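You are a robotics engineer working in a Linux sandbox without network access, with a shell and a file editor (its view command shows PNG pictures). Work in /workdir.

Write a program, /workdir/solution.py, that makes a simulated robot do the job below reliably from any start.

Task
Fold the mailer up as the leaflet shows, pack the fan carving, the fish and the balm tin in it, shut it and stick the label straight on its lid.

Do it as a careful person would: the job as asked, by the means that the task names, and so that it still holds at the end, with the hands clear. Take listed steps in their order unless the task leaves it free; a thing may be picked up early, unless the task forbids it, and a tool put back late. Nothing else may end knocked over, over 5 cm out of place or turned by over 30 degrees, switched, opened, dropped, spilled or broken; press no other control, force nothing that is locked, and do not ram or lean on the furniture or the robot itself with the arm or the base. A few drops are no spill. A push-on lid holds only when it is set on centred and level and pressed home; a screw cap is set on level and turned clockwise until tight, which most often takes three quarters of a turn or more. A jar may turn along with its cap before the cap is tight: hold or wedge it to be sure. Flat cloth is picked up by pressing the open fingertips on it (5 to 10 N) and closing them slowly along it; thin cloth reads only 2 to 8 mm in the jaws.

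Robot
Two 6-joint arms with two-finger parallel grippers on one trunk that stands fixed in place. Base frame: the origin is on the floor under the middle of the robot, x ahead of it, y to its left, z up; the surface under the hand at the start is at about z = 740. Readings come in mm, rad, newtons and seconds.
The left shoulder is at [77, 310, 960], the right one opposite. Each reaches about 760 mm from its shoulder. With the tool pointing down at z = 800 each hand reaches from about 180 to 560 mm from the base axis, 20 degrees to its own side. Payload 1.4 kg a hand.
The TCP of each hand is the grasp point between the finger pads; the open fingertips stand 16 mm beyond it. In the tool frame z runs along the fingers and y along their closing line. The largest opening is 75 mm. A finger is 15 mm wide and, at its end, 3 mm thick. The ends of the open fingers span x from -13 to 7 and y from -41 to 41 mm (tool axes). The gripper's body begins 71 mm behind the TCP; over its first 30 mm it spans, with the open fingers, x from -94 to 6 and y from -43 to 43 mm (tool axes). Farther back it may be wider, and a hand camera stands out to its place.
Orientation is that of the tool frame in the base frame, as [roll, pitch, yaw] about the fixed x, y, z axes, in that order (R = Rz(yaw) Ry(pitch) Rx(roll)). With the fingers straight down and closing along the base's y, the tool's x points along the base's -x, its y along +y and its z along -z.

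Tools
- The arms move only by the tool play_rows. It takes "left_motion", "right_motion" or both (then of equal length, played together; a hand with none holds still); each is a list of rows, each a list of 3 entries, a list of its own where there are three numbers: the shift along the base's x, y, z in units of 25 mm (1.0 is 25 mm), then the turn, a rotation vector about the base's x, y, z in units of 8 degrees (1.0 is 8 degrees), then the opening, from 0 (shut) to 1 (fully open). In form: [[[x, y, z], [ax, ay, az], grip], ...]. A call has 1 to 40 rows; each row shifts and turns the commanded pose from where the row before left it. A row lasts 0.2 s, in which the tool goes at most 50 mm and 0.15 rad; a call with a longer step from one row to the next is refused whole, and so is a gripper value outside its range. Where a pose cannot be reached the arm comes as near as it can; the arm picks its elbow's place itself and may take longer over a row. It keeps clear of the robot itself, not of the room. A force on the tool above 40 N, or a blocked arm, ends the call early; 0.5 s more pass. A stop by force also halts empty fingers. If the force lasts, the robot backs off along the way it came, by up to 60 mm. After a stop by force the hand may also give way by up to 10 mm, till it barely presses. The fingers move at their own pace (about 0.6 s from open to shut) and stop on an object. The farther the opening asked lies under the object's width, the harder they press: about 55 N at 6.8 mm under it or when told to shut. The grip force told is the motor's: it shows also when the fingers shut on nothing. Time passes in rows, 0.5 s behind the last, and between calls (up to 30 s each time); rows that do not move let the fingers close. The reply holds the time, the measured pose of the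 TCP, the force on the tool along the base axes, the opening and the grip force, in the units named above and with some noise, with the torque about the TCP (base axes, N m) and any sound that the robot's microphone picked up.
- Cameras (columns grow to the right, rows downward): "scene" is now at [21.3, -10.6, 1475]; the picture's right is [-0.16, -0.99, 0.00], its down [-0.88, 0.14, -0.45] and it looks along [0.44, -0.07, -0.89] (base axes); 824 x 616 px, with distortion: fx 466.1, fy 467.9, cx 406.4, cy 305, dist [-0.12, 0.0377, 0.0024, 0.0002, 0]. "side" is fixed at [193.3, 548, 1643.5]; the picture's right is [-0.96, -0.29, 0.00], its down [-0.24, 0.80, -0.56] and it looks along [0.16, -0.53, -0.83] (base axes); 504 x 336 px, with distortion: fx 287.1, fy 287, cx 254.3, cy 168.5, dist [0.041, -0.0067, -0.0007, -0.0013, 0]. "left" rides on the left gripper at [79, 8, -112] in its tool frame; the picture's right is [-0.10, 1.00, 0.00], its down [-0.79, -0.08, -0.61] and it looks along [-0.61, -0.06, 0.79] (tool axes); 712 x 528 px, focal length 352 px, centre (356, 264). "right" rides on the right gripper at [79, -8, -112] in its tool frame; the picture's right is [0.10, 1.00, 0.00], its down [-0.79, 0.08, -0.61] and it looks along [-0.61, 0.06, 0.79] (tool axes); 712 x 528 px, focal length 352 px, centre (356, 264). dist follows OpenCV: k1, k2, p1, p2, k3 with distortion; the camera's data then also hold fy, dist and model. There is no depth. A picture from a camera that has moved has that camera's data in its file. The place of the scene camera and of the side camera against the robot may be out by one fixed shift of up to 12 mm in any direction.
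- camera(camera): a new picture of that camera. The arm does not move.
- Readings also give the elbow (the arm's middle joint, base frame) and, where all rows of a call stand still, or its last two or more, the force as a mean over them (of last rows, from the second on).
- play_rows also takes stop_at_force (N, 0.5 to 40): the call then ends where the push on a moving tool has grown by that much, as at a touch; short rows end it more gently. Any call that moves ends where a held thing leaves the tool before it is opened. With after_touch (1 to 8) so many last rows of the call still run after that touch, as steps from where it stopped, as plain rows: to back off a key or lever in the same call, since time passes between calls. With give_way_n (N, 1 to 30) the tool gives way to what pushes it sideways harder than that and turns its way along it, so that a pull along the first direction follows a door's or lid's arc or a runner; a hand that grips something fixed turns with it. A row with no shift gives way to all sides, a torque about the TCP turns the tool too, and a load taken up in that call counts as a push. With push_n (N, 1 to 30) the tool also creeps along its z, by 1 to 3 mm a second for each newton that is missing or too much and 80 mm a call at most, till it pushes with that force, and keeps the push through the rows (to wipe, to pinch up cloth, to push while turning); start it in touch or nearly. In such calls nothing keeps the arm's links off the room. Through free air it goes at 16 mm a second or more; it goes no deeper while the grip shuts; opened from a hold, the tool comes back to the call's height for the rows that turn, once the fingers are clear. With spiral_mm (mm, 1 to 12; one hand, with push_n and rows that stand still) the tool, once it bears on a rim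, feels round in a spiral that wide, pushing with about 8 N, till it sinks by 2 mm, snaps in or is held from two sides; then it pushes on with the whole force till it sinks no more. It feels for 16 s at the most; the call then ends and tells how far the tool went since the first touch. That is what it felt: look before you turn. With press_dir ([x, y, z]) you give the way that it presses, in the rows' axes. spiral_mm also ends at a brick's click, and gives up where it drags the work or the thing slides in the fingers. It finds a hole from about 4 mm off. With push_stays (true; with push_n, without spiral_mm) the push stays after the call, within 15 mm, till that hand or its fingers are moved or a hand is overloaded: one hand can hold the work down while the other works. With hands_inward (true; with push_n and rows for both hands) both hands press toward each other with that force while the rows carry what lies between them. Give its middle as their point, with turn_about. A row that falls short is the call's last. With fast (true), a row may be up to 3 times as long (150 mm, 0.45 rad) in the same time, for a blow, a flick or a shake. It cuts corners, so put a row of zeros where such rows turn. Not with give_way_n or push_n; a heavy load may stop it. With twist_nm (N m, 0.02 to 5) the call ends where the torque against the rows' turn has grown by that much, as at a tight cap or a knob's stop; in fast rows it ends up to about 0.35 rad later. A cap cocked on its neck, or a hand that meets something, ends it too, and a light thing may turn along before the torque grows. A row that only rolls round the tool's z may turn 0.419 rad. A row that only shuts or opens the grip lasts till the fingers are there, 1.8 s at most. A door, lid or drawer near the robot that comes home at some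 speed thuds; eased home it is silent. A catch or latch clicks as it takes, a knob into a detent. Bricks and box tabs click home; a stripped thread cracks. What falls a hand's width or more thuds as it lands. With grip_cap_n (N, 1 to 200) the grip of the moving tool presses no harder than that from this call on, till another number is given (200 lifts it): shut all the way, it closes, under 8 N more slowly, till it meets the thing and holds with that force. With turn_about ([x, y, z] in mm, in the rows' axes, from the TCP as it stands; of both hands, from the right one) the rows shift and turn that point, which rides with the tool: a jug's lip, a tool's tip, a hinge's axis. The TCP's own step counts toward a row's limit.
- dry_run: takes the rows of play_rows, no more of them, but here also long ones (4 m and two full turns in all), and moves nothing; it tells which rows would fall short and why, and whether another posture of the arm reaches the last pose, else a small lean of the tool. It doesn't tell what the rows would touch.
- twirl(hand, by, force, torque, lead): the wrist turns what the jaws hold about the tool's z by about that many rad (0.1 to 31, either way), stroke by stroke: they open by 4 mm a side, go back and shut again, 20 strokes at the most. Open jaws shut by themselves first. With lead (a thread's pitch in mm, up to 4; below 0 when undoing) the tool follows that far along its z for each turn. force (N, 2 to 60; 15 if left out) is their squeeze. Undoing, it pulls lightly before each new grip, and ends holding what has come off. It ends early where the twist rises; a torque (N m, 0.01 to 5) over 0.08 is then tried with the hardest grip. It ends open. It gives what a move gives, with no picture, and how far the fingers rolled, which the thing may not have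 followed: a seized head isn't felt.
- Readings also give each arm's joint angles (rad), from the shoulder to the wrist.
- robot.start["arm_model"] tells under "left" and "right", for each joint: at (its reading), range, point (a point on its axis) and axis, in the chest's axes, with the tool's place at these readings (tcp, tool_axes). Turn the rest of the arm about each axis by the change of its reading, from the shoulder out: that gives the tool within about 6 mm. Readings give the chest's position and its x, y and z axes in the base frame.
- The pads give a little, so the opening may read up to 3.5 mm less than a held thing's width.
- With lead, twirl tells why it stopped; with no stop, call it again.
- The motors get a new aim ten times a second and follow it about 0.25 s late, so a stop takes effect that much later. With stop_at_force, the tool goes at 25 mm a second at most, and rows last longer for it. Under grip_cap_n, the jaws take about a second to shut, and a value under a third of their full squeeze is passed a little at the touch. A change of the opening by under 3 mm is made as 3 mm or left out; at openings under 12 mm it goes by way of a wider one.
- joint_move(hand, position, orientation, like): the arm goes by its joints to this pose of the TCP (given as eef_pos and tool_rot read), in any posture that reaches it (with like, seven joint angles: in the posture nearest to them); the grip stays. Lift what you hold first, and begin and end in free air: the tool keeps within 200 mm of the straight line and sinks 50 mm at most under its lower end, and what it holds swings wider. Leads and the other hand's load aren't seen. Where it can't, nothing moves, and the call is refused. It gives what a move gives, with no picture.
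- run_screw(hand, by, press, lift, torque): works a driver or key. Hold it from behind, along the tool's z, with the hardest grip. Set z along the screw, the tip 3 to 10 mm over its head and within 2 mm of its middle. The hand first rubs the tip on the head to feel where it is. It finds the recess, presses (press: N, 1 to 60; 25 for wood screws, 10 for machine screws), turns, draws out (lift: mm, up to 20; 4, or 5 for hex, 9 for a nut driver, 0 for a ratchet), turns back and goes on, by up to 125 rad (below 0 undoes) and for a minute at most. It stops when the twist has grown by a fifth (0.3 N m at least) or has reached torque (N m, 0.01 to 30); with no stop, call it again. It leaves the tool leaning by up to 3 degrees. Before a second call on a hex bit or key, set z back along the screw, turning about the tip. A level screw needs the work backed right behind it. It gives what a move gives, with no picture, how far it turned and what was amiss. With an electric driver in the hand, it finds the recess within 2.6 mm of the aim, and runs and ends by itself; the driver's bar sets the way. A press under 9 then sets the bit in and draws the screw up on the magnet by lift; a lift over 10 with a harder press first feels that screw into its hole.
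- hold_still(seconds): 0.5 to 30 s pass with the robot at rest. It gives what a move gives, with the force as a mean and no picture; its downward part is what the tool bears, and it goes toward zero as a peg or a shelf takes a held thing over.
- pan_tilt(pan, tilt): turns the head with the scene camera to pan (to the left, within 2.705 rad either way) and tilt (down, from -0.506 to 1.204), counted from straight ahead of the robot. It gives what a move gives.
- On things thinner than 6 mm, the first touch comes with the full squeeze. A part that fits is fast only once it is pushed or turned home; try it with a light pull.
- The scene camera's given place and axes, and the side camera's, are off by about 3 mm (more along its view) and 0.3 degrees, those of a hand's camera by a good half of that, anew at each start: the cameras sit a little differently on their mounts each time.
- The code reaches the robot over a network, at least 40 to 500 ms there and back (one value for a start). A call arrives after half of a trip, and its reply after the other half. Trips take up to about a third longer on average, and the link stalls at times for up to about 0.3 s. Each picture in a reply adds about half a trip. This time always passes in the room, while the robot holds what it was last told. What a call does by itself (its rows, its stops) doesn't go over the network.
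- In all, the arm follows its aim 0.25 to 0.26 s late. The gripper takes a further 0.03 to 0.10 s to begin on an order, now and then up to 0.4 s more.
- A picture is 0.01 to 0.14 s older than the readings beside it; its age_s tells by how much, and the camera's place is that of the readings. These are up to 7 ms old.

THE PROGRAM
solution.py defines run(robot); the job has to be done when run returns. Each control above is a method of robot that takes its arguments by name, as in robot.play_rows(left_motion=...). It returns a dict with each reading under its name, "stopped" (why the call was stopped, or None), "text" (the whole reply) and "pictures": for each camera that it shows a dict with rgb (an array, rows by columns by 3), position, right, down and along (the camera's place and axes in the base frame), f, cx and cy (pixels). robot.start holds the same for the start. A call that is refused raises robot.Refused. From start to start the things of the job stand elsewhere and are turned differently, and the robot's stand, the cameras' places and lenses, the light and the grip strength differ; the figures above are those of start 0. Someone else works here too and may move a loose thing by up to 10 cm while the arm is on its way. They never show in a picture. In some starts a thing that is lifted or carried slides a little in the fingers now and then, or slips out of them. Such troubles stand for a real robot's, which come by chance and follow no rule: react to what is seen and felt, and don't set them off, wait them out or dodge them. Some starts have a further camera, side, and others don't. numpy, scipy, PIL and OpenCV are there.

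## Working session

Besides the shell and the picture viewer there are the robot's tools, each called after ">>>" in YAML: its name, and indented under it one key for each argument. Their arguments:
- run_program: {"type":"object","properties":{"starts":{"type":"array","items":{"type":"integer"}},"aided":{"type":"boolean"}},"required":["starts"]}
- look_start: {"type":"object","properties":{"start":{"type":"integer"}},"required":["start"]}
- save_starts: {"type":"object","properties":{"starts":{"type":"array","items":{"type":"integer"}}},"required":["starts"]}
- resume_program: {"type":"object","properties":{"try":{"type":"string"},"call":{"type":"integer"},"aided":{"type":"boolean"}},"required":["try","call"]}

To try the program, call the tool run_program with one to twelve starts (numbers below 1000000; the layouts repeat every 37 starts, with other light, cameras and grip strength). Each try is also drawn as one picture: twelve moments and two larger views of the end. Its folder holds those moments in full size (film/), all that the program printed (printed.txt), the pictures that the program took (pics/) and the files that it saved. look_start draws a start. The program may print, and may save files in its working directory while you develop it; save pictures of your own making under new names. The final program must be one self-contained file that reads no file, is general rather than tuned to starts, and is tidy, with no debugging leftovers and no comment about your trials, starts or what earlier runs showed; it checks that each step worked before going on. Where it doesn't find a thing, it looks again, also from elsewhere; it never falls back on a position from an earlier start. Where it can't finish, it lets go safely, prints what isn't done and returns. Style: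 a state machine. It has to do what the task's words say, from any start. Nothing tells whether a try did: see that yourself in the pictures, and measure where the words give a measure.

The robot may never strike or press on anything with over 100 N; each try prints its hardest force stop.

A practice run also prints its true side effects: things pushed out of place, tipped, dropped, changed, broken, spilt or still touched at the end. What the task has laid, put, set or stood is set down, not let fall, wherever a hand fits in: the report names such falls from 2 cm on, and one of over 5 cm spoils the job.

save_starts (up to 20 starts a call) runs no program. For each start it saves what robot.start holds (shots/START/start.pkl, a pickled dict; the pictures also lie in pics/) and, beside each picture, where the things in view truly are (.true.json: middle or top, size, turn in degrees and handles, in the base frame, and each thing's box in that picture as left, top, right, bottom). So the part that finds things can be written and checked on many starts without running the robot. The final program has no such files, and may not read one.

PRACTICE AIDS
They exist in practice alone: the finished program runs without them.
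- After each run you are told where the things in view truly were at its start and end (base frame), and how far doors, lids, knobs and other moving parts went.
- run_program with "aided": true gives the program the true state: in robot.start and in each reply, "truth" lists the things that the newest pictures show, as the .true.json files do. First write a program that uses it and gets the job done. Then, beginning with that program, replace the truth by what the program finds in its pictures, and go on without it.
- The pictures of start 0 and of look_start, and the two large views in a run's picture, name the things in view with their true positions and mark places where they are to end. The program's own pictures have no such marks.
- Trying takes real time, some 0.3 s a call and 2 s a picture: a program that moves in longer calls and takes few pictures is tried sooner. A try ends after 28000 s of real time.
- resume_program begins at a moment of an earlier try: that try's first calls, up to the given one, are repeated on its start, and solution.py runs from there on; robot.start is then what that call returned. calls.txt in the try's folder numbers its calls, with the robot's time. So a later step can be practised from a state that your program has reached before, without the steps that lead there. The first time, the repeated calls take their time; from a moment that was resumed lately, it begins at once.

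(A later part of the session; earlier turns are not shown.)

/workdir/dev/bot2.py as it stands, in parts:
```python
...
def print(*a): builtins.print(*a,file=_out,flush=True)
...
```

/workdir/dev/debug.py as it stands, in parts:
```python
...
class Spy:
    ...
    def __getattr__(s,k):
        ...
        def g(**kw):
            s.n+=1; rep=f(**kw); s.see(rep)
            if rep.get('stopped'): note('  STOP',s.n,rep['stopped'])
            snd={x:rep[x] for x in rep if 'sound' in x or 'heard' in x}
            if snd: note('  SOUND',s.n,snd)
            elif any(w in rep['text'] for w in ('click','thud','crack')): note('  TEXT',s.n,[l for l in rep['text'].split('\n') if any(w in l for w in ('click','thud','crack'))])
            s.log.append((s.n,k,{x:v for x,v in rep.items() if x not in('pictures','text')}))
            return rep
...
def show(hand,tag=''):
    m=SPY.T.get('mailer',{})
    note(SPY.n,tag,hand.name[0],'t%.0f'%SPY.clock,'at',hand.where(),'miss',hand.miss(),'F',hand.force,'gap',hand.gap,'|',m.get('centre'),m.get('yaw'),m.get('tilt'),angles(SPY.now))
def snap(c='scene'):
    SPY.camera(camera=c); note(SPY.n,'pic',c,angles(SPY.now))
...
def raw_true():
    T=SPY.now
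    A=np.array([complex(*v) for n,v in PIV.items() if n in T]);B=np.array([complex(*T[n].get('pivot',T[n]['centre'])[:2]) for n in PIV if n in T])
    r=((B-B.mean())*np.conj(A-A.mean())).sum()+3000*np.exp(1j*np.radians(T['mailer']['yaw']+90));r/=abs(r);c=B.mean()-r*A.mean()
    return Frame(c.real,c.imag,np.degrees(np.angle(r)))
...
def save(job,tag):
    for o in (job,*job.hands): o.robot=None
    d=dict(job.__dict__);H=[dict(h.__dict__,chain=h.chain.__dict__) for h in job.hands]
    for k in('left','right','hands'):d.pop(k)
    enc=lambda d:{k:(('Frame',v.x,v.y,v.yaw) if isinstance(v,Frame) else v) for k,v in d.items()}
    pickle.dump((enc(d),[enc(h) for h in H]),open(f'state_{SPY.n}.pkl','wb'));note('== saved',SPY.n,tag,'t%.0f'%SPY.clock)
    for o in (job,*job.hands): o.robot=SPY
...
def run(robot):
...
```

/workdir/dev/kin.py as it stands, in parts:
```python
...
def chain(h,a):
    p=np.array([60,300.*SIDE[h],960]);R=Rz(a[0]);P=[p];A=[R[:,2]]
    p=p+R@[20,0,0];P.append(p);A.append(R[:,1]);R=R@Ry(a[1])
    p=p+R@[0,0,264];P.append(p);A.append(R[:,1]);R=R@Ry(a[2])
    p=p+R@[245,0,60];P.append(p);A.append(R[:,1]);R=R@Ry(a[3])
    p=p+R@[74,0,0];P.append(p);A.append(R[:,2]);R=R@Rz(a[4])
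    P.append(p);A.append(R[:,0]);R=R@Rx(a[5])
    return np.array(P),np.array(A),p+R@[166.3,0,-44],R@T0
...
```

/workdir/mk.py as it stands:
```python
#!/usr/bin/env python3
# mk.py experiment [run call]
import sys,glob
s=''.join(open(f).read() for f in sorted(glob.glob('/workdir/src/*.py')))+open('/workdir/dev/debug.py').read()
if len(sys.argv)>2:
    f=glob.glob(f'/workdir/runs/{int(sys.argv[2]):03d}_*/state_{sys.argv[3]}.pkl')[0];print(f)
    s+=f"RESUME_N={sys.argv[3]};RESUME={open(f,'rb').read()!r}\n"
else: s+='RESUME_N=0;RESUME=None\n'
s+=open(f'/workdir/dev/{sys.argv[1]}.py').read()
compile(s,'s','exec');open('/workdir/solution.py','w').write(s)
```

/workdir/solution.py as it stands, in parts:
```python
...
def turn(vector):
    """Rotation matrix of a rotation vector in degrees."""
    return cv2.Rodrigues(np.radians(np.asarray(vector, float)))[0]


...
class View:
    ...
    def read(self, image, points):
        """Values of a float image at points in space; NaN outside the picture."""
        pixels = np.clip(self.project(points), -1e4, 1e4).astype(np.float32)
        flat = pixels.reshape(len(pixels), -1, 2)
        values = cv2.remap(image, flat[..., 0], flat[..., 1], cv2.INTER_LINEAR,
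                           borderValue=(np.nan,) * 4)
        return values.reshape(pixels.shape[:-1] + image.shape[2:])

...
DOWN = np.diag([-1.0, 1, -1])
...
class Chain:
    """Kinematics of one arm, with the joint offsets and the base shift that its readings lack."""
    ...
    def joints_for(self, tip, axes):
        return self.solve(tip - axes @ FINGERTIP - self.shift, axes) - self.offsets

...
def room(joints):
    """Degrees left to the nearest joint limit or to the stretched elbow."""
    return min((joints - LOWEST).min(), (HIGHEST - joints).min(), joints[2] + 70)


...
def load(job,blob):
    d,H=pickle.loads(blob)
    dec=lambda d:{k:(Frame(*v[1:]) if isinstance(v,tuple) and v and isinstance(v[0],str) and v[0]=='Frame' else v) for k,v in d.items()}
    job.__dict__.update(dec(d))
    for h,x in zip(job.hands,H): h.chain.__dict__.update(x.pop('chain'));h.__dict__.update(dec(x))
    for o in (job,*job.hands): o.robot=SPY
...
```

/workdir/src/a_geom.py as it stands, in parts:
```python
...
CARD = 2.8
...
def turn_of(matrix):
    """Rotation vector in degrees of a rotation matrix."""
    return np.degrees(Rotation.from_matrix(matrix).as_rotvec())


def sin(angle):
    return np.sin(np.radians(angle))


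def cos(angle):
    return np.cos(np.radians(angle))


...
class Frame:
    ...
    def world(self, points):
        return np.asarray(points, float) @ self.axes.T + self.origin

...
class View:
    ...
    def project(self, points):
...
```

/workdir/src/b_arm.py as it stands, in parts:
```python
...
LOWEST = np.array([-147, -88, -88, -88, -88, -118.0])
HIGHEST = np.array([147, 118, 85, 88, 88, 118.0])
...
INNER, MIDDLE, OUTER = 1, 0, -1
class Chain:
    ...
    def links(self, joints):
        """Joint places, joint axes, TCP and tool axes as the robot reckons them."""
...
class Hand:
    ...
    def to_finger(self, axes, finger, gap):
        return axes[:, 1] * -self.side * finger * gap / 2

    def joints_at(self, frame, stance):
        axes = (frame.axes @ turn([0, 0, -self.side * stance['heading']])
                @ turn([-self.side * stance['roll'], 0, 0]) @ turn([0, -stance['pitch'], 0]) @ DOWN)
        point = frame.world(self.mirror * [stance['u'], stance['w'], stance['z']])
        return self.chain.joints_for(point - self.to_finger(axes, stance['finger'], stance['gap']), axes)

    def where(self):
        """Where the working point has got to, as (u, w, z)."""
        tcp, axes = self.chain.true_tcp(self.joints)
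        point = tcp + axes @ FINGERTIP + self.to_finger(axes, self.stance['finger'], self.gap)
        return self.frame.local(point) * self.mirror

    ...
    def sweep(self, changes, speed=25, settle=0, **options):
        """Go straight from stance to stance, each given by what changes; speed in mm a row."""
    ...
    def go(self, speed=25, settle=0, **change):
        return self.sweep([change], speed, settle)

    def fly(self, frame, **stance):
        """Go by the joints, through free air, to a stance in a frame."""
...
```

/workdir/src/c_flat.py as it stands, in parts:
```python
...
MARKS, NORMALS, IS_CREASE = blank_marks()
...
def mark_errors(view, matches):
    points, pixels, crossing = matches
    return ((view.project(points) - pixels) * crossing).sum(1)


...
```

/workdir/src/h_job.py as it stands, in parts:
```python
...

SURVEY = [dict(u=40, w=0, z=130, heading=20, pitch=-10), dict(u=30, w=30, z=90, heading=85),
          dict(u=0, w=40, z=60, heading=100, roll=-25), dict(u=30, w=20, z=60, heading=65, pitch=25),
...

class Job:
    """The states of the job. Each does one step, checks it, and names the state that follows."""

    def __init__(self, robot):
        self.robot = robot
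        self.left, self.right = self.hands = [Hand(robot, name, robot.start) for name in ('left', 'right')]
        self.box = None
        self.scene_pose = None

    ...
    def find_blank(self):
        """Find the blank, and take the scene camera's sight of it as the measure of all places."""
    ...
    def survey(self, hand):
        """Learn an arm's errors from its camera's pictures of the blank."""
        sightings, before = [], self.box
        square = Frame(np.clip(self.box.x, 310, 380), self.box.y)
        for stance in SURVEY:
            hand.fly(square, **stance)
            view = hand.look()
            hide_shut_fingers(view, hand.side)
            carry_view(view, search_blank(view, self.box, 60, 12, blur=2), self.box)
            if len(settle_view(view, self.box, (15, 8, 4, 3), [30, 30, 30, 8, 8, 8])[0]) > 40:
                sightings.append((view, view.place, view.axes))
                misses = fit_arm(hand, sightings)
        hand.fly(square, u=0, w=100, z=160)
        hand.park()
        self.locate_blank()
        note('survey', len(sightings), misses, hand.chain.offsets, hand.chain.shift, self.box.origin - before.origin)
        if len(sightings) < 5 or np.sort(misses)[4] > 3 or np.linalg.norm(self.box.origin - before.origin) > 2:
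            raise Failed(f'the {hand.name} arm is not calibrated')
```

>>> run_program:
  starts: [0,1,19,20]
  aided: true

```text
start 0: the program ran to its end; ended at 7 s after 4 calls; force stops 0; side effects: none; picture: runs/012_start0/film.png
truly, at the start (base frame, mm): mailer middle [294.0, -123.0, 741.0], turned -89.0 degrees; fan carving middle [550.0, 215.0, 757.0], turned -90.0 degrees; mailer inside top [298.0, -123.0, 743.0], turned -89.0 degrees; fish middle [470.0, 216.0, 757.0], turned -90.0 degrees; balm tin middle [390.0, 215.0, 757.0], turned -90.0 degrees; label middle [463.0, -449.0, 815.0], turned -93.0 degrees; yellow duster middle [308.0, 366.0, 758.0], its own corners [[218.0, 404.0, 741.0], [199.0, 359.0, 741.0], [398.0, 365.0, 741.0], [348.0, 435.0, 743.0]], 31% lying open; mailer right back ear middle [392.0, -245.0, 741.0], turned to 0.0 degrees (shut 90.0, open 0.0); mailer right outer wall middle [295.0, -258.0, 741.0], turned to 0.0 degrees (shut 90.0, open 0.0); mailer back wall middle [392.0, -122.0, 741.0], turned to -0.0 degrees (shut 90.0, open 0.0); mailer right wall top middle [296.0, -298.0, 741.0], turned to 0.0 degrees (shut 90.0, open 0.0); mailer right inner wall middle [296.0, -337.0, 741.0], turned to 0.0 degrees (shut 90.0, open 0.0); mailer right front ear middle [198.0, -246.0, 741.0], turned to -0.0 degrees (shut 90.0, open 0.0); mailer right lid wing middle [490.0, -236.0, 741.0], turned to 0.0 degrees (shut 90.0, open 0.0); mailer front wall middle [196.0, -124.0, 741.0], turned to 0.0 degrees (shut 90.0, open 0.0); mailer lid middle [488.0, -121.0, 741.0], turned to -0.0 degrees (shut 90.0, open 0.0)
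truly, at the end (base frame, mm): mailer middle [294.0, -123.0, 741.0], turned -89.0 degrees; fan carving middle [550.0, 215.0, 757.0], turned -90.0 degrees; mailer inside top [298.0, -123.0, 743.0], turned -89.0 degrees; fish middle [470.0, 216.0, 757.0], turned -90.0 degrees; balm tin middle [390.0, 215.0, 757.0], turned -90.0 degrees; label middle [463.0, -449.0, 815.0], turned -93.0 degrees; yellow duster middle [308.0, 366.0, 758.0], its own corners [[218.0, 404.0, 741.0], [199.0, 359.0, 741.0], [398.0, 365.0, 741.0], [348.0, 435.0, 743.0]], 31% lying open; mailer right inner wall middle [296.0, -337.0, 741.0], turned to 0.0 degrees (shut 90.0, open 0.0); mailer right wall top middle [296.0, -298.0, 741.0], turned to 0.0 degrees (shut 90.0, open 0.0); label feeder middle [501.0, -451.0, 777.0], turned -93.0 degrees; mailer right outer wall middle [295.0, -258.0, 741.0], turned to 0.0 degrees (shut 90.0, open 0.0); mailer right back ear middle [392.0, -245.0, 741.0], turned to 0.0 degrees (shut 90.0, open 0.0); mailer right front ear middle [198.0, -246.0, 741.0], turned to -0.0 degrees (shut 90.0, open 0.0); blue duster middle [534.0, 374.0, 755.0], its own corners [[510.0, 367.0, 746.0], [465.0, 342.0, 741.0], [644.0, 345.0, 741.0], [640.0, 470.0, 741.0]], 35% lying open; mailer right lid wing middle [490.0, -236.0, 741.0], turned to 0.0 degrees (shut 90.0, open 0.0); order board middle [470.0, 215.0, 744.0], turned -90.0 degrees
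truly, parts that move: mailer right back ear turns from 90 (shut) to 0 (open) degrees: 0 at the start, 0 to 0 on the way, 0 at the end; mailer right outer wall turns from 90 (shut) to 0 (open) degrees: 0 at the start, 0 to 0 on the way, 0 at the end; mailer back wall turns from 90 (shut) to 0 (open) degrees: -0 at the start, -0 to -0 on the way, -0 at the end; mailer right wall top turns from 90 (shut) to 0 (open) degrees: 0 at the start, 0 to 0 on the way, 0 at the end; mailer right inner wall turns from 90 (shut) to 0 (open) degrees: 0 at the start, 0 to 0 on the way, 0 at the end; mailer right front ear turns from 90 (shut) to 0 (open) degrees: -0 at the start, -0 to -0 on the way, -0 at the end; mailer right lid wing turns from 90 (shut) to 0 (open) degrees: 0 at the start, 0 to 0 on the way, 0 at the end; mailer front wall turns from 90 (shut) to 0 (open) degrees: 0 at the start, 0 to 0 on the way, 0 at the end

start 1: the program ran to its end; ended at 7 s after 4 calls; force stops 0; side effects: none; picture: runs/012_start1/film.png
truly, at the start (base frame, mm): mailer middle [426.0, -71.0, 741.0], turned -103.0 degrees; fan carving middle [613.0, 255.0, 757.0], turned -94.0 degrees; mailer inside top [429.0, -72.0, 743.0], turned -103.0 degrees; fish middle [533.0, 262.0, 757.0], turned -94.0 degrees; balm tin middle [453.0, 266.0, 757.0], turned -94.0 degrees; label middle [514.0, -388.0, 815.0], turned -91.0 degrees; mailer right front ear middle [304.0, -170.0, 741.0], turned to -0.0 degrees (shut 90.0, open 0.0); mailer front wall middle [330.0, -50.0, 741.0], turned to 0.0 degrees (shut 90.0, open 0.0); mailer right outer wall middle [396.0, -203.0, 741.0], turned to 0.0 degrees (shut 90.0, open 0.0); mailer right wall top middle [387.0, -242.0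, 741.0], turned to 0.0 degrees (shut 90.0, open 0.0); yellow duster middle [358.0, 416.0, 758.0], its own corners [[268.0, 454.0, 741.0], [249.0, 409.0, 741.0], [448.0, 415.0, 741.0], [398.0, 485.0, 743.0]], 31% lying open; mailer right inner wall middle [379.0, -280.0, 741.0], turned to 0.0 degrees (shut 90.0, open 0.0); mailer left front ear middle [358.0, 69.0, 741.0], turned to -0.0 degrees (shut 90.0, open 0.0); mailer right back ear middle [493.0, -212.0, 741.0], turned to 0.0 degrees (shut 90.0, open 0.0); mailer back wall middle [521.0, -93.0, 741.0], turned to -0.0 degrees (shut 90.0, open 0.0); mailer left outer wall middle [455.0, 60.0, 741.0], turned to 0.0 degrees (shut 90.0, open 0.0)
truly, at the end (base frame, mm): mailer middle [426.0, -71.0, 741.0], turned -103.0 degrees; fan carving middle [613.0, 255.0, 757.0], turned -94.0 degrees; mailer inside top [429.0, -72.0, 743.0], turned -103.0 degrees; fish middle [533.0, 262.0, 757.0], turned -94.0 degrees; balm tin middle [453.0, 266.0, 757.0], turned -94.0 degrees; label middle [514.0, -388.0, 815.0], turned -91.0 degrees; yellow duster middle [358.0, 416.0, 758.0], its own corners [[268.0, 454.0, 741.0], [249.0, 409.0, 741.0], [448.0, 415.0, 741.0], [398.0, 485.0, 743.0]], 31% lying open; mailer right inner wall middle [379.0, -280.0, 741.0], turned to 0.0 degrees (shut 90.0, open 0.0); mailer right wall top middle [387.0, -242.0, 741.0], turned to 0.0 degrees (shut 90.0, open 0.0); label feeder middle [552.0, -388.0, 777.0], turned -91.0 degrees; mailer right outer wall middle [396.0, -203.0, 741.0], turned to 0.0 degrees (shut 90.0, open 0.0); blue duster middle [584.0, 424.0, 755.0], its own corners [[560.0, 417.0, 746.0], [515.0, 392.0, 741.0], [694.0, 395.0, 741.0], [690.0, 520.0, 741.0]], 35% lying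 open; mailer right front ear middle [304.0, -170.0, 741.0], turned to -0.0 degrees (shut 90.0, open 0.0); order board middle [533.0, 261.0, 744.0], turned -94.0 degrees; mailer right back ear middle [493.0, -212.0, 741.0], turned to 0.0 degrees (shut 90.0, open 0.0); mailer left inner wall middle [472.0, 137.0, 741.0], turned to 0.0 degrees (shut 90.0, open 0.0)
truly, parts that move: mailer right front ear turns from 90 (shut) to 0 (open) degrees: -0 at the start, -0 to -0 on the way, -0 at the end; mailer front wall turns from 90 (shut) to 0 (open) degrees: 0 at the start, 0 to 0 on the way, 0 at the end; mailer right outer wall turns from 90 (shut) to 0 (open) degrees: 0 at the start, 0 to 0 on the way, 0 at the end; mailer right wall top turns from 90 (shut) to 0 (open) degrees: 0 at the start, 0 to 0 on the way, 0 at the end; mailer right inner wall turns from 90 (shut) to 0 (open) degrees: 0 at the start, 0 to 0 on the way, 0 at the end; mailer left front ear turns from 90 (shut) to 0 (open) degrees: -0 at the start, -0 to -0 on the way, -0 at the end; mailer right back ear turns from 90 (shut) to 0 (open) degrees: 0 at the start, 0 to 0 on the way, 0 at the end; mailer back wall turns from 90 (shut) to 0 (open) degrees: -0 at the start, -0 to -0 on the way, -0 at the end

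start 19: the program ran to its end; ended at 45 s after 23 calls; force stops 0; side effects: none; picture: runs/012_start19/film.png
truly, at the start (base frame, mm): mailer middle [247.0, 30.0, 741.0], turned -69.0 degrees; fan carving middle [523.0, 326.0, 757.0], turned -103.0 degrees; mailer inside top [251.0, 31.0, 743.0], turned -69.0 degrees; fish middle [446.0, 345.0, 757.0], turned -103.0 degrees; balm tin middle [367.0, 363.0, 757.0], turned -103.0 degrees; label middle [411.0, -269.0, 815.0], turned -77.0 degrees; mailer left lid wing middle [388.0, 206.0, 741.0], turned to 0.0 degrees (shut 90.0, open 0.0); mailer back wall middle [339.0, 65.0, 741.0], turned to -0.0 degrees (shut 90.0, open 0.0); mailer left back ear middle [294.0, 179.0, 741.0], turned to 0.0 degrees (shut 90.0, open 0.0); mailer right outer wall middle [295.0, -96.0, 741.0], turned to 0.0 degrees (shut 90.0, open 0.0); mailer front wall middle [155.0, -5.0, 741.0], turned to 0.0 degrees (shut 90.0, open 0.0); mailer right back ear middle [381.0, -50.0, 741.0], turned to 0.0 degrees (shut 90.0, open 0.0); order board middle [445.0, 344.0, 744.0], turned -103.0 degrees; mailer right front ear middle [200.0, -119.0, 741.0], turned to -0.0 degrees (shut 90.0, open 0.0); mailer right wall top middle [309.0, -134.0, 741.0], turned to 0.0 degrees (shut 90.0, open 0.0); mailer left outer wall middle [199.0, 156.0, 741.0], turned to 0.0 degrees (shut 90.0, open 0.0)
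truly, at the end (base frame, mm): mailer middle [247.0, 30.0, 741.0], turned -69.0 degrees; fan carving middle [523.0, 326.0, 757.0], turned -103.0 degrees; mailer inside top [251.0, 31.0, 743.0], turned -69.0 degrees; fish middle [446.0, 345.0, 757.0], turned -103.0 degrees; balm tin middle [367.0, 363.0, 757.0], turned -103.0 degrees; label middle [411.0, -269.0, 815.0], turned -77.0 degrees; yellow duster middle [258.0, 516.0, 758.0], its own corners [[168.0, 554.0, 741.0], [149.0, 509.0, 741.0], [348.0, 515.0, 741.0], [298.0, 585.0, 743.0]], 31% lying open; order board middle [445.0, 344.0, 744.0], turned -103.0 degrees; blue duster middle [484.0, 524.0, 755.0], its own corners [[460.0, 517.0, 746.0], [415.0, 492.0, 741.0], [594.0, 495.0, 741.0], [590.0, 620.0, 741.0]], 35% lying open; label feeder middle [448.0, -260.0, 777.0], turned -77.0 degrees; mailer left lid wing middle [388.0, 206.0, 741.0], turned to 0.0 degrees (shut 90.0, open 0.0); mailer left inner wall middle [171.0, 230.0, 741.0], turned to 0.0 degrees (shut 90.0, open 0.0); mailer left back ear middle [294.0, 179.0, 741.0], turned to 0.0 degrees (shut 90.0, open 0.0); mailer right inner wall middle [323.0, -170.0, 741.0], turned to 0.0 degrees (shut 90.0, open 0.0); green t-shirt middle [608.0, -460.0, 784.0], its own corners (two of the hem, then the upper outer ends) [[600.0, -366.0, 743.0], [627.0, -470.0, 742.0], [479.0, -379.0, 752.0], [667.0, -391.0, 741.0]], the middle of its top edge [576.0, -570.0, 744.0], 12% lying open; mailer left wall top middle [185.0, 193.0, 741.0], turned to 0.0 degrees (shut 90.0, open 0.0)
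truly, parts that move: mailer left lid wing turns from 90 (shut) to 0 (open) degrees: 0 at the start, 0 to 0 on the way, 0 at the end; mailer back wall turns from 90 (shut) to 0 (open) degrees: -0 at the start, -0 to -0 on the way, -0 at the end; mailer left back ear turns from 90 (shut) to 0 (open) degrees: 0 at the start, 0 to 0 on the way, 0 at the end; mailer right outer wall turns from 90 (shut) to 0 (open) degrees: 0 at the start, 0 to 0 on the way, 0 at the end; mailer front wall turns from 90 (shut) to 0 (open) degrees: 0 at the start, 0 to 0 on the way, 0 at the end; mailer right back ear turns from 90 (shut) to 0 (open) degrees: 0 at the start, 0 to 0 on the way, 0 at the end; mailer right front ear turns from 90 (shut) to 0 (open) degrees: -0 at the start, -0 to -0 on the way, -0 at the end; mailer right wall top turns from 90 (shut) to 0 (open) degrees: 0 at the start, 0 to 0 on the way, 0 at the end

start 20: the program ran to its end; ended at 7 s after 4 calls; force stops 0; side effects: none; picture: runs/012_start20/film.png
truly, at the start (base frame, mm): mailer middle [320.0, -172.0, 741.0], turned -90.0 degrees; fan carving middle [550.0, 165.0, 757.0], turned -90.0 degrees; mailer inside top [324.0, -172.0, 743.0], turned -90.0 degrees; fish middle [470.0, 166.0, 757.0], turned -90.0 degrees; balm tin middle [390.0, 165.0, 757.0], turned -90.0 degrees; label middle [463.0, -490.0, 815.0], turned -98.0 degrees; mailer right outer wall middle [321.0, -307.0, 741.0], turned to 0.0 degrees (shut 90.0, open 0.0); yellow duster middle [308.0, 316.0, 758.0], its own corners [[218.0, 354.0, 741.0], [199.0, 309.0, 741.0], [398.0, 315.0, 741.0], [348.0, 385.0, 743.0]], 31% lying open; mailer right back ear middle [417.0, -294.0, 741.0], turned to 0.0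 degrees (shut 90.0, open 0.0); mailer right wall top middle [321.0, -347.0, 741.0], turned to 0.0 degrees (shut 90.0, open 0.0); mailer back wall middle [418.0, -171.0, 741.0], turned to -0.0 degrees (shut 90.0, open 0.0); mailer right inner wall middle [321.0, -386.0, 741.0], turned to 0.0 degrees (shut 90.0, open 0.0); mailer right front ear middle [224.0, -295.0, 741.0], turned to -0.0 degrees (shut 90.0, open 0.0); mailer front wall middle [222.0, -172.0, 741.0], turned to 0.0 degrees (shut 90.0, open 0.0); mailer right lid wing middle [515.0, -285.0, 741.0], turned to 0.0 degrees (shut 90.0, open 0.0); mailer lid middle [515.0, -171.0, 741.0], turned to -0.0 degrees (shut 90.0, open 0.0)
truly, at the end (base frame, mm): mailer middle [320.0, -172.0, 741.0], turned -90.0 degrees; fan carving middle [550.0, 165.0, 757.0], turned -90.0 degrees; mailer inside top [324.0, -172.0, 743.0], turned -90.0 degrees; fish middle [470.0, 166.0, 757.0], turned -90.0 degrees; balm tin middle [390.0, 165.0, 757.0], turned -90.0 degrees; label middle [463.0, -490.0, 815.0], turned -98.0 degrees; mailer right inner wall middle [321.0, -386.0, 741.0], turned to 0.0 degrees (shut 90.0, open 0.0); mailer right wall top middle [321.0, -347.0, 741.0], turned to 0.0 degrees (shut 90.0, open 0.0); yellow duster middle [308.0, 316.0, 758.0], its own corners [[218.0, 354.0, 741.0], [199.0, 309.0, 741.0], [398.0, 315.0, 741.0], [348.0, 385.0, 743.0]], 31% lying open; mailer right outer wall middle [321.0, -307.0, 741.0], turned to 0.0 degrees (shut 90.0, open 0.0); mailer right front ear middle [224.0, -295.0, 741.0], turned to -0.0 degrees (shut 90.0, open 0.0); label feeder middle [501.0, -495.0, 777.0], turned -98.0 degrees; mailer right back ear middle [417.0, -294.0, 741.0], turned to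 0.0 degrees (shut 90.0, open 0.0); blue duster middle [534.0, 324.0, 755.0], its own corners [[510.0, 317.0, 746.0], [465.0, 292.0, 741.0], [644.0, 295.0, 741.0], [640.0, 420.0, 741.0]], 35% lying open; mailer right lid wing middle [515.0, -285.0, 741.0], turned to 0.0 degrees (shut 90.0, open 0.0); mailer front wall middle [222.0, -172.0, 741.0], turned to 0.0 degrees (shut 90.0, open 0.0)
truly, parts that move: mailer right outer wall turns from 90 (shut) to 0 (open) degrees: 0 at the start, 0 to 0 on the way, 0 at the end; mailer right back ear turns from 90 (shut) to 0 (open) degrees: 0 at the start, 0 to 0 on the way, 0 at the end; mailer right wall top turns from 90 (shut) to 0 (open) degrees: 0 at the start, 0 to 0 on the way, 0 at the end; mailer back wall turns from 90 (shut) to 0 (open) degrees: -0 at the start, -0 to -0 on the way, -0 at the end; mailer right inner wall turns from 90 (shut) to 0 (open) degrees: 0 at the start, 0 to 0 on the way, 0 at the end; mailer right front ear turns from 90 (shut) to 0 (open) degrees: -0 at the start, -0 to -0 on the way, -0 at the end; mailer front wall turns from 90 (shut) to 0 (open) degrees: 0 at the start, 0 to 0 on the way, 0 at the end; mailer right lid wing turns from 90 (shut) to 0 (open) degrees: 0 at the start, 0 to 0 on the way, 0 at the end
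```

```bash
cd /workdir; for d in $(ls -d runs/* | tail -4); do echo $d; cat $d/out.txt; done
```

```text
runs/012_start0
Traceback (most recent call last):
  File "solution.py", line 567, in run
    try: experiment(job)
         ~~~~~~~~~~^^^^^
  File "solution.py", line 574, in experiment
    for h in job.hands: job.survey(h)
                        ~~~~~~~~~~^^^
  File "solution.py", line 492, in survey
    hand.fly(square, **stance)
    ~~~~~~~~^^^^^^^^^^^^^^^^^^
  File "solution.py", line 274, in fly
    done = self.play([(start + way * share, stance['gap'], np.zeros(3)) for share in shares])
  File "solution.py", line 226, in play
    raise Failed(f'the {self.name} arm cannot reach')
<run_path>.Failed: the left arm cannot reach

runs/012_start1
Traceback (most recent call last):
  File "solution.py", line 567, in run
    try: experiment(job)
         ~~~~~~~~~~^^^^^
  File "solution.py", line 574, in experiment
    for h in job.hands: job.survey(h)
                        ~~~~~~~~~~^^^
  File "solution.py", line 492, in survey
    hand.fly(square, **stance)
    ~~~~~~~~^^^^^^^^^^^^^^^^^^
  File "solution.py", line 274, in fly
    done = self.play([(start + way * share, stance['gap'], np.zeros(3)) for share in shares])
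  File "solution.py", line 226, in play
    raise Failed(f'the {self.name} arm cannot reach')
<run_path>.Failed: the left arm cannot reach

runs/012_start19
survey 7 [3.2 3.2 3.  1.9 2.8 2.6 3. ] [ 0.4 -0.8  2.  -0.1  0.8  2.2] [-2.5 -4.8  2.7] [-0.  0.  0.]
Traceback (most recent call last):
  File "solution.py", line 567, in run
    try: experiment(job)
         ~~~~~~~~~~^^^^^
  File "solution.py", line 574, in experiment
    for h in job.hands: job.survey(h)
                        ~~~~~~~~~~^^^
  File "solution.py", line 492, in survey
    hand.fly(square, **stance)
    ~~~~~~~~^^^^^^^^^^^^^^^^^^
  File "solution.py", line 274, in fly
    done = self.play([(start + way * share, stance['gap'], np.zeros(3)) for share in shares])
  File "solution.py", line 226, in play
    raise Failed(f'the {self.name} arm cannot reach')
<run_path>.Failed: the right arm cannot reach

runs/012_start20
Traceback (most recent call last):
  File "solution.py", line 567, in run
    try: experiment(job)
         ~~~~~~~~~~^^^^^
  File "solution.py", line 574, in experiment
    for h in job.hands: job.survey(h)
                        ~~~~~~~~~~^^^
  File "solution.py", line 492, in survey
    hand.fly(square, **stance)
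    ~~~~~~~~^^^^^^^^^^^^^^^^^^
  File "solution.py", line 274, in fly
    done = self.play([(start + way * share, stance['gap'], np.zeros(3)) for share in shares])
  File "solution.py", line 226, in play
    raise Failed(f'the {self.name} arm cannot reach')
<run_path>.Failed: the left arm cannot reach
```

```bash
cd /workdir; ls -la --time-style=full-iso runs/012*/{solution.py,log.pkl,film.png} | awk '{print $7,$9}'; cat > /tmp/t.py <<'E'
for f in 'a_geom b_arm'.split(): exec(open(f'/workdir/src/{f}.py').read())
c=Chain(-1)
print('pitch range with room>5; rows z, cols r')
for z in (0,50,100,150,200,260):
    s=f'{z:4d}'
    for r in range(200,701,50):
        ok=[p for p in range(-60,120,2) if room(c.joints_for(np.array([60+r,-300,740+z]),turn([0,-p,0])@DOWN))>5]
        s+=f' {r}:'+(f'{ok[0]}..{ok[-1]}' if ok else '-').ljust(8)
    print(s)
E
python3 /tmp/t.py; python3 -c "
import pickle;s=pickle.load(open('/workdir/shots/0/start.pkl','rb'));print([(j['at'],j['range']) for j in s['arm_model']['right']['joints']] if 'joints' in s['arm_model']['right'] else s['arm_model']['right'])"
```

```text
00:00:00.000000000 runs/012_start0/film.png
09:12:46.492953183 runs/012_start0/log.pkl
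09:12:34.952128639 runs/012_start0/solution.py
00:00:00.000000000 runs/012_start1/film.png
09:12:47.958305312 runs/012_start1/log.pkl
09:12:35.822094811 runs/012_start1/solution.py
00:00:00.000000000 runs/012_start19/film.png
09:13:45.840828822 runs/012_start19/log.pkl
09:12:34.485503455 runs/012_start19/solution.py
00:00:00.000000000 runs/012_start20/film.png
09:12:46.497974997 runs/012_start20/log.pkl
09:12:35.638978540 runs/012_start20/solution.py
pitch range with room>5; rows z, cols r
   0 200:-56..26  250:-46..36  300:-36..52  350:-26..58  400:-18..62  450:-8..68   500:4..74    550:14..78   600:26..86   650:36..94   700:50..110 
  50 200:-50..30  250:-40..40  300:-32..50  350:-24..64  400:-16..68  450:-6..72   500:4..78    550:16..82   600:26..88   650:38..96   700:50..108 
 100 200:-42..40  250:-34..46  300:-26..56  350:-18..68  400:-10..74  450:-2..78   500:8..82    550:18..86   600:28..92   650:40..98   700:52..108 
 150 200:-32..56  250:-24..58  300:-18..62  350:-12..72  400:-4..82   450:2..84    500:10..86   550:22..90   600:32..96   650:42..102  700:54..110 
 200 200:-16..62  250:-14..70  300:-8..72   350:-4..80   400:2..88    450:8..90    500:16..92   550:26..96   600:36..100  650:46..106  700:58..114 
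 260 200:2..70    250:2..84    300:4..84    350:6..90    400:12..98   450:16..98   500:24..100  550:32..102  600:42..106  650:52..112  700:62..118 
{'at': [0.29461, 0.25237, 0.0, 1.63153, 1.25105, 1.57725, 0.28571], 'range': [[-2.58309, 3.01942], [-1.53589, 2.05949], [0.0, 0.0], [0.03491, 3.05433], [-1.53589, 1.53589], [0.03491, 3.10669], [-2.05949, 2.05949]], 'point': [[60.0, -300.0, -40.9], [79.1, -294.2, 0.0], [79.1, -294.2, 0.0], [142.2, -275.0, 255.6], [382.9, -202.0, 237.3], [421.2, -190.4, 163.5], [383.7, -202.0, 128.0]], 'axis': [[0.0, 0.0, 1.0], [-0.2904, 0.9569, 0.0], [0.0, 0.0, 0.0], [-0.2904, 0.9569, 0.0], [-0.2904, 0.9569, 0.0], [-0.9569, -0.2904, -0.0067], [0.0083, -0.0043, -1.0]], 'slides': [False, False, False, False, False, False, False], 'tcp': [340.8, -202.9, -3.4], 'tool_axes': [[-0.9999, -0.0089, -0.0083], [-0.0089, 1.0, -0.0043], [0.0083, -0.0043, -1.0]]}
```

```bash
cd /workdir; python3 - <<'E'
import re
s=open('src/b_arm.py').read()
s=s.replace("""        return self.chain.joints_for(point - self.to_finger(axes, stance['finger'], stance['gap']), axes)
""","""        low, high = LOWEST + 3 - np.minimum(self.chain.offsets, 0), HIGHEST - 3 - np.maximum(self.chain.offsets, 0)
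        for _ in range(30):
            joints = self.chain.joints_for(point - self.to_finger(axes, stance['finger'], stance['gap']), axes)
            excess = (joints - np.clip(joints, low, high))[3:]
            if np.abs(excess).max() < 0.05:
                break
            axes = turn(-0.7 * excess @ self.chain.links(joints)[1][3:]) @ axes
        return joints
""").replace("""    def joints_at(self, frame, stance):
""","""    def joints_at(self, frame, stance):
        \"\"\"Joints for a stance; the tool leans away from it where the wrist would meet a limit.\"\"\"
""")
open('src/b_arm.py','w').write(s)
E
cat > /tmp/t.py <<'E'
import pickle,json,time,glob
for f in 'a_geom b_arm c_flat h_job'.split(): exec(open(f'/workdir/src/{f}.py').read())
exec(open('/workdir/dev/replay.py').read())
note=print
r=Replay('012_start19');job=Job(r);job.find_blank()
of=fit_arm
def fit_arm(h,S):
    m=of(h,S)
    if len(S)==7:
        for v,p,a in S: print(v.joints,p-v.place,turn_of(a@v.axes.T),(p-v.place)@a, turn_of(v.axes.T@a),p+a[:,2]*170-v.place-v.axes[:,2]*170)
    return m
os_=settle_view;ims=[]
def settle_view(v,*a):
    m=os_(v,*a);print(len(m[0]),np.abs(mark_errors(v,m)).mean());im=v.rgb[:,:,::-1].copy()
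    for u in v.project(a[0].world(MARKS)):cv2.circle(im,tuple(int(x) for x in np.clip(u,-1e4,1e4)),1,(0,0,255),-1)
    for u in m[1]:cv2.circle(im,tuple(int(x) for x in u),2,(0,255,0),-1)
    ims.append(cv2.resize(im,(480,356),interpolation=cv2.INTER_AREA));return m
job.survey(job.left)
cv2.imwrite('/tmp/a.jpg',np.vstack([np.hstack(ims[i:i+3]) for i in (0,3,6)]))
E
cat > dev/replay.py <<'E'
import pickle,json,glob
np.set_printoptions(precision=1,suppress=True,linewidth=200)
def load_pic(f):
    d=json.load(open(f[:-4]+'.json'));d=d.get('camera',d) if isinstance(d.get('camera'),dict) else d;d['rgb']=cv2.imread(f)[:,:,::-1].copy();return d
class Replay:
    def __init__(s,run):
        s.d='/workdir/runs/'+run;s.log=pickle.load(open(s.d+'/log.pkl','rb'));s.i=0
        s.start=pickle.load(open(f"/workdir/shots/{int(run.split('start')[1])%37}/start.pkl",'rb'))
    def __getattr__(s,k):
        def g(**kw):
            n,kk,rep=s.log[s.i];s.i+=1;assert k==kk,(n,k,kk)
            if k=='camera': rep=dict(rep,pictures={kw['camera']:load_pic(f"{s.d}/pics/{n:03d}_{kw['camera']}.png")})
            return rep
        return g
E
ls runs/012_start19/pics | grep png | tr '\n' ' '; head -c 600 runs/012_start19/calls.txt; python3 /tmp/t.py
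```

```text
000_left.png 000_right.png 000_scene.png 000_side.png 005_scene.png 007_left.png 010_left.png 013_left.png 015_left.png 018_left.png 020_left.png 023_left.png 025_left.png 029_scene.png 1 2.7 s play_rows
2 7.4 s play_rows
3 8.8 s pan_tilt
4 9.0 s camera
5 13.8 s play_rows
6 14.0 s camera
7 17.2 s play_rows
8 17.4 s camera
9 20.4 s play_rows
10 20.6 s camera
11 23.7 s play_rows
12 23.9 s camera
13 27.1 s play_rows
14 27.3 s camera
15 30.6 s play_rows
16 30.8 s camera
17 33.2 s play_rows
18 33.4 s camera
19 36.8 s play_rows
20 37.0 s camera
21 40.5 s play_rows
22 44.2 s play_rows
23 44.4 s cameraTraceback (most recent call last):
  File "/tmp/t.py", line 5, in <module>
    r=Replay('012_start19');job=Job(r);job.find_blank()
                                       ~~~~~~~~~~~~~~^^
  File "<string>", line 37, in find_blank
  File "<string>", line 23, in scene
  File "<string>", line 12, in g
  File "<string>", line 4, in load_pic
FileNotFoundError: [Errno 2] No such file or directory: '/workdir/runs/012_start19/pics/004_scene.json'
```

View /tmp/a.jpg

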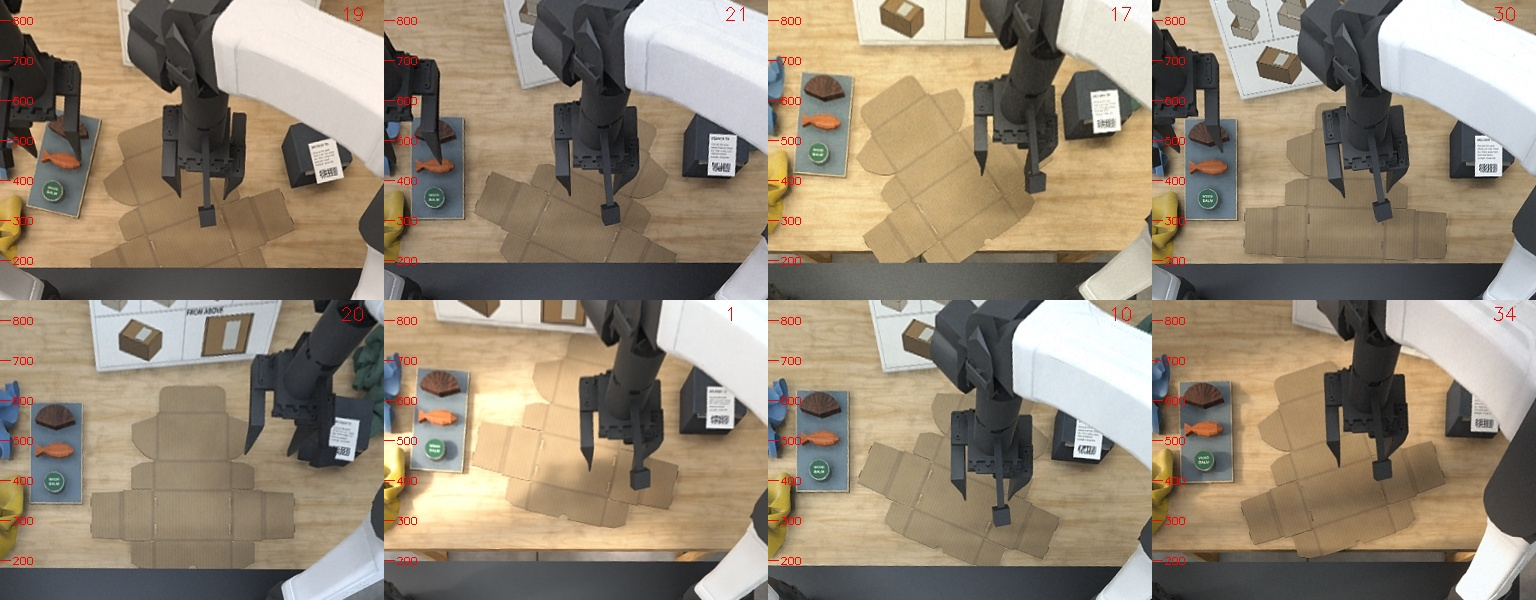

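```bash
cd /workdir; python3 - <<'E'
s=open('dev/replay.py').read()
s=s.replace("""load_pic(f"{s.d}/pics/{n:03d}_{kw['camera']}.png")""","""load_pic(s.pics.pop(0))""").replace("s.i=0\n","s.i=0;s.pics=[f for f in sorted(glob.glob(s.d+'/pics/*.png')) if '/000_' not in f]\n")
open('dev/replay.py','w').write(s)
s=open('dev/debug.py').read()
s=s.replace("""            s.log.append(""","""            if k=='camera':
                c=kw['camera'];p=rep['pictures'][c];cv2.imwrite(f'c{s.n:03d}_{c}.png',p['rgb'][:,:,::-1]);rep=dict(rep,cam=dict({x:v for x,v in p.items() if x!='rgb'},name=c))
            s.log.append(""")
open('dev/debug.py','w').write(s)
E
python3 /tmp/t.py 2>&1 | tail -30
```

```text
91 0.3677857104625101
66 0.3329311396178731
53 0.2682409923017899
76 0.28772353673936113
74 0.2784022312378747
39 0.2995076447390635
63 0.2829691564720894
52 0.3083678163899611
[-39.3  50.8 -34.6  83.1  -3.5 -19. ] [-3.6  0.5 -2. ] [-0.2 -1.   0.2] [-1.2 -3.9  0.1] [-1.   0.3 -0. ] [-0.9  0.1 -0.6]
[-44.1  34.8   0.2  55.2  -1.   39. ] [-0.3 -2.2  1.2] [0.8 0.4 0.5] [-0.3  2.5  0.4] [ 0.8 -0.1 -0.6] [-0.5 -0.3 -0.3]
[-56.5  18.6  38.9  14.1  16.9  45. ] [-1.1 -0.1  0.1] [ 0.4  0.4 -0.1] [-0.9  0.6 -0.2] [ 0.2 -0.5 -0.1] [-2.1  0.8 -0.9]
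[-38.3  21.3  30.   14.8 -11.6  22.8] [0.7 0.  1.9] [ 0.5  0.  -0.3] [ 0.7  1.8 -0.7] [ 0.5 -0.2  0.3] [-0.1  0.4  0.7]
[-25.2  48.7 -11.3  59.8 -29.2  15.3] [1.1 0.2 0.6] [ 0.2 -0.6 -0.1] [ 0.5  1.1 -0.4] [-0.2  0.3  0.5] [2.1 0.6 0.5]
[-38.4  30.7  16.5  25.1  10.9 -38.4] [ 0.8 -2.7  1.6] [0.2 0.3 0.1] [-2.6  2.  -0. ] [0.3 0.2 0.1] [ 0.4 -2.2  0.9]
[-34.9  58.4 -29.8  75.5 -10.2 -66.9] [-0.7  0.2 -0.6] [-0.3 -0.8  0. ] [ 0.4 -0.7  0.5] [-0.6 -0.5 -0.3] [ 1.5 -0.5 -0.2]
177 0.17437605046356006
survey 7 [3.2 3.2 3.  1.9 2.8 2.6 3. ] [ 0.4 -0.8  2.  -0.1  0.8  2.2] [-2.5 -4.8  2.7] [-0.  0.  0.]
```

View /tmp/a.jpg

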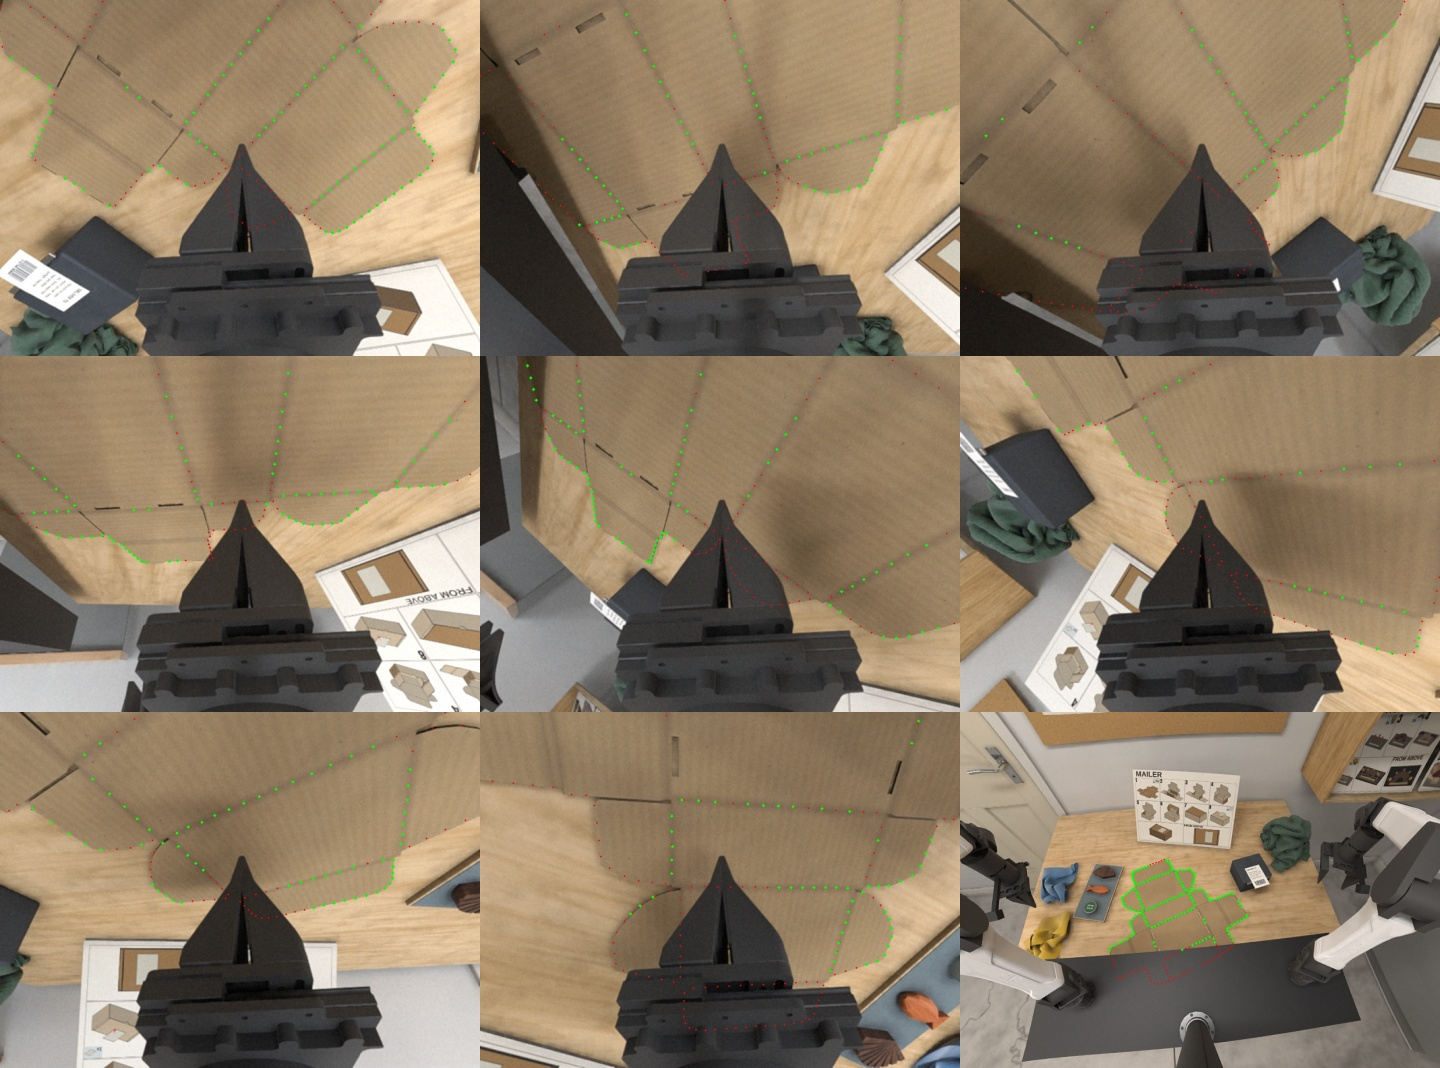

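```bash
cd /workdir; python3 - <<'E'
s=open('src/h_job.py').read()
a=s.index('SURVEY = ');b=s.index('class Job')
s=s[:a]+'''SURVEY = [dict(u=10, w=60, z=130, heading=20, pitch=-10), dict(u=20, w=110, z=110, heading=85),
          dict(u=10, w=70, z=70, heading=100, roll=-20), dict(u=30, w=120, z=80, heading=65, pitch=20),
          dict(u=20, w=110, z=90, heading=40, roll=25), dict(u=10, w=90, z=80, roll=35),
          dict(u=30, w=50, z=70, pitch=15), dict(u=10, w=0, z=70, heading=-30, roll=-10, pitch=-15)]


'''+s[b:]
s=s.replace("np.sort(misses)[4] > 3","np.sort(misses)[4] > 5")
open('src/h_job.py','w').write(s)
E
cat > dev/x1.py <<'E'
def hold(h,box,u,w,heading=60,pitch=25):
    h.fly(box,u=u,w=w,z=40,heading=heading,pitch=pitch,gap=75)
    h.sweep([dict(z=10),dict(z=CARD,push=[0,0,-14],speed=3)])
def touch(h):
    h.sweep([dict(z=7),dict(z=-4,speed=3)])
    return h.where()[2]+0.06*h.force[2]
def experiment(job):
    job.find_blank()
    job.dbg=(raw_true(),job.box); job.dbg=[(f.x,f.y,f.yaw) for f in job.dbg]
    for h in job.hands: job.survey(h)
    save(job,'calibrated')
    L,R=job.hands;box=job.box
    hold(L,box,0,165);show(L,'hold')
    R.fly(box,u=137,w=105,z=40,heading=90,roll=6,gap=45,finger=OUTER)
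    z=touch(R);show(R,'touch %.1f'%z);snap('right')
    R.sweep([dict(z=z-3.5),dict(u=132,push=[-11,0,0],speed=1)]);show(R,'press')
    def arc(a,r,F,**k): return dict(u=61.5+r*cos(a),z=z+r*sin(a),push=[-F*cos(a),0,-F*sin(a)],**k)
    R.sweep([arc(a,70.5,8) for a in np.arange(0,11,2.5)]);show(R,10)
    R.sweep([arc(a,70.5,8) for a in np.arange(15,31,5)]);show(R,30)
    R.sweep([arc(a,70.5,7) for a in np.arange(35,46,5)]);show(R,45);snap('right');snap()
    save(job,'45')
    for a in range(55,120,10):
        R.sweep([arc(a,63,0,roll=min(6,66-a))],speed=5);show(R,a)
    snap();snap('right')
    R.go(w=190,speed=10);show(R,'out');snap()
E
./mk.py x1
```

```text
(no output)
```

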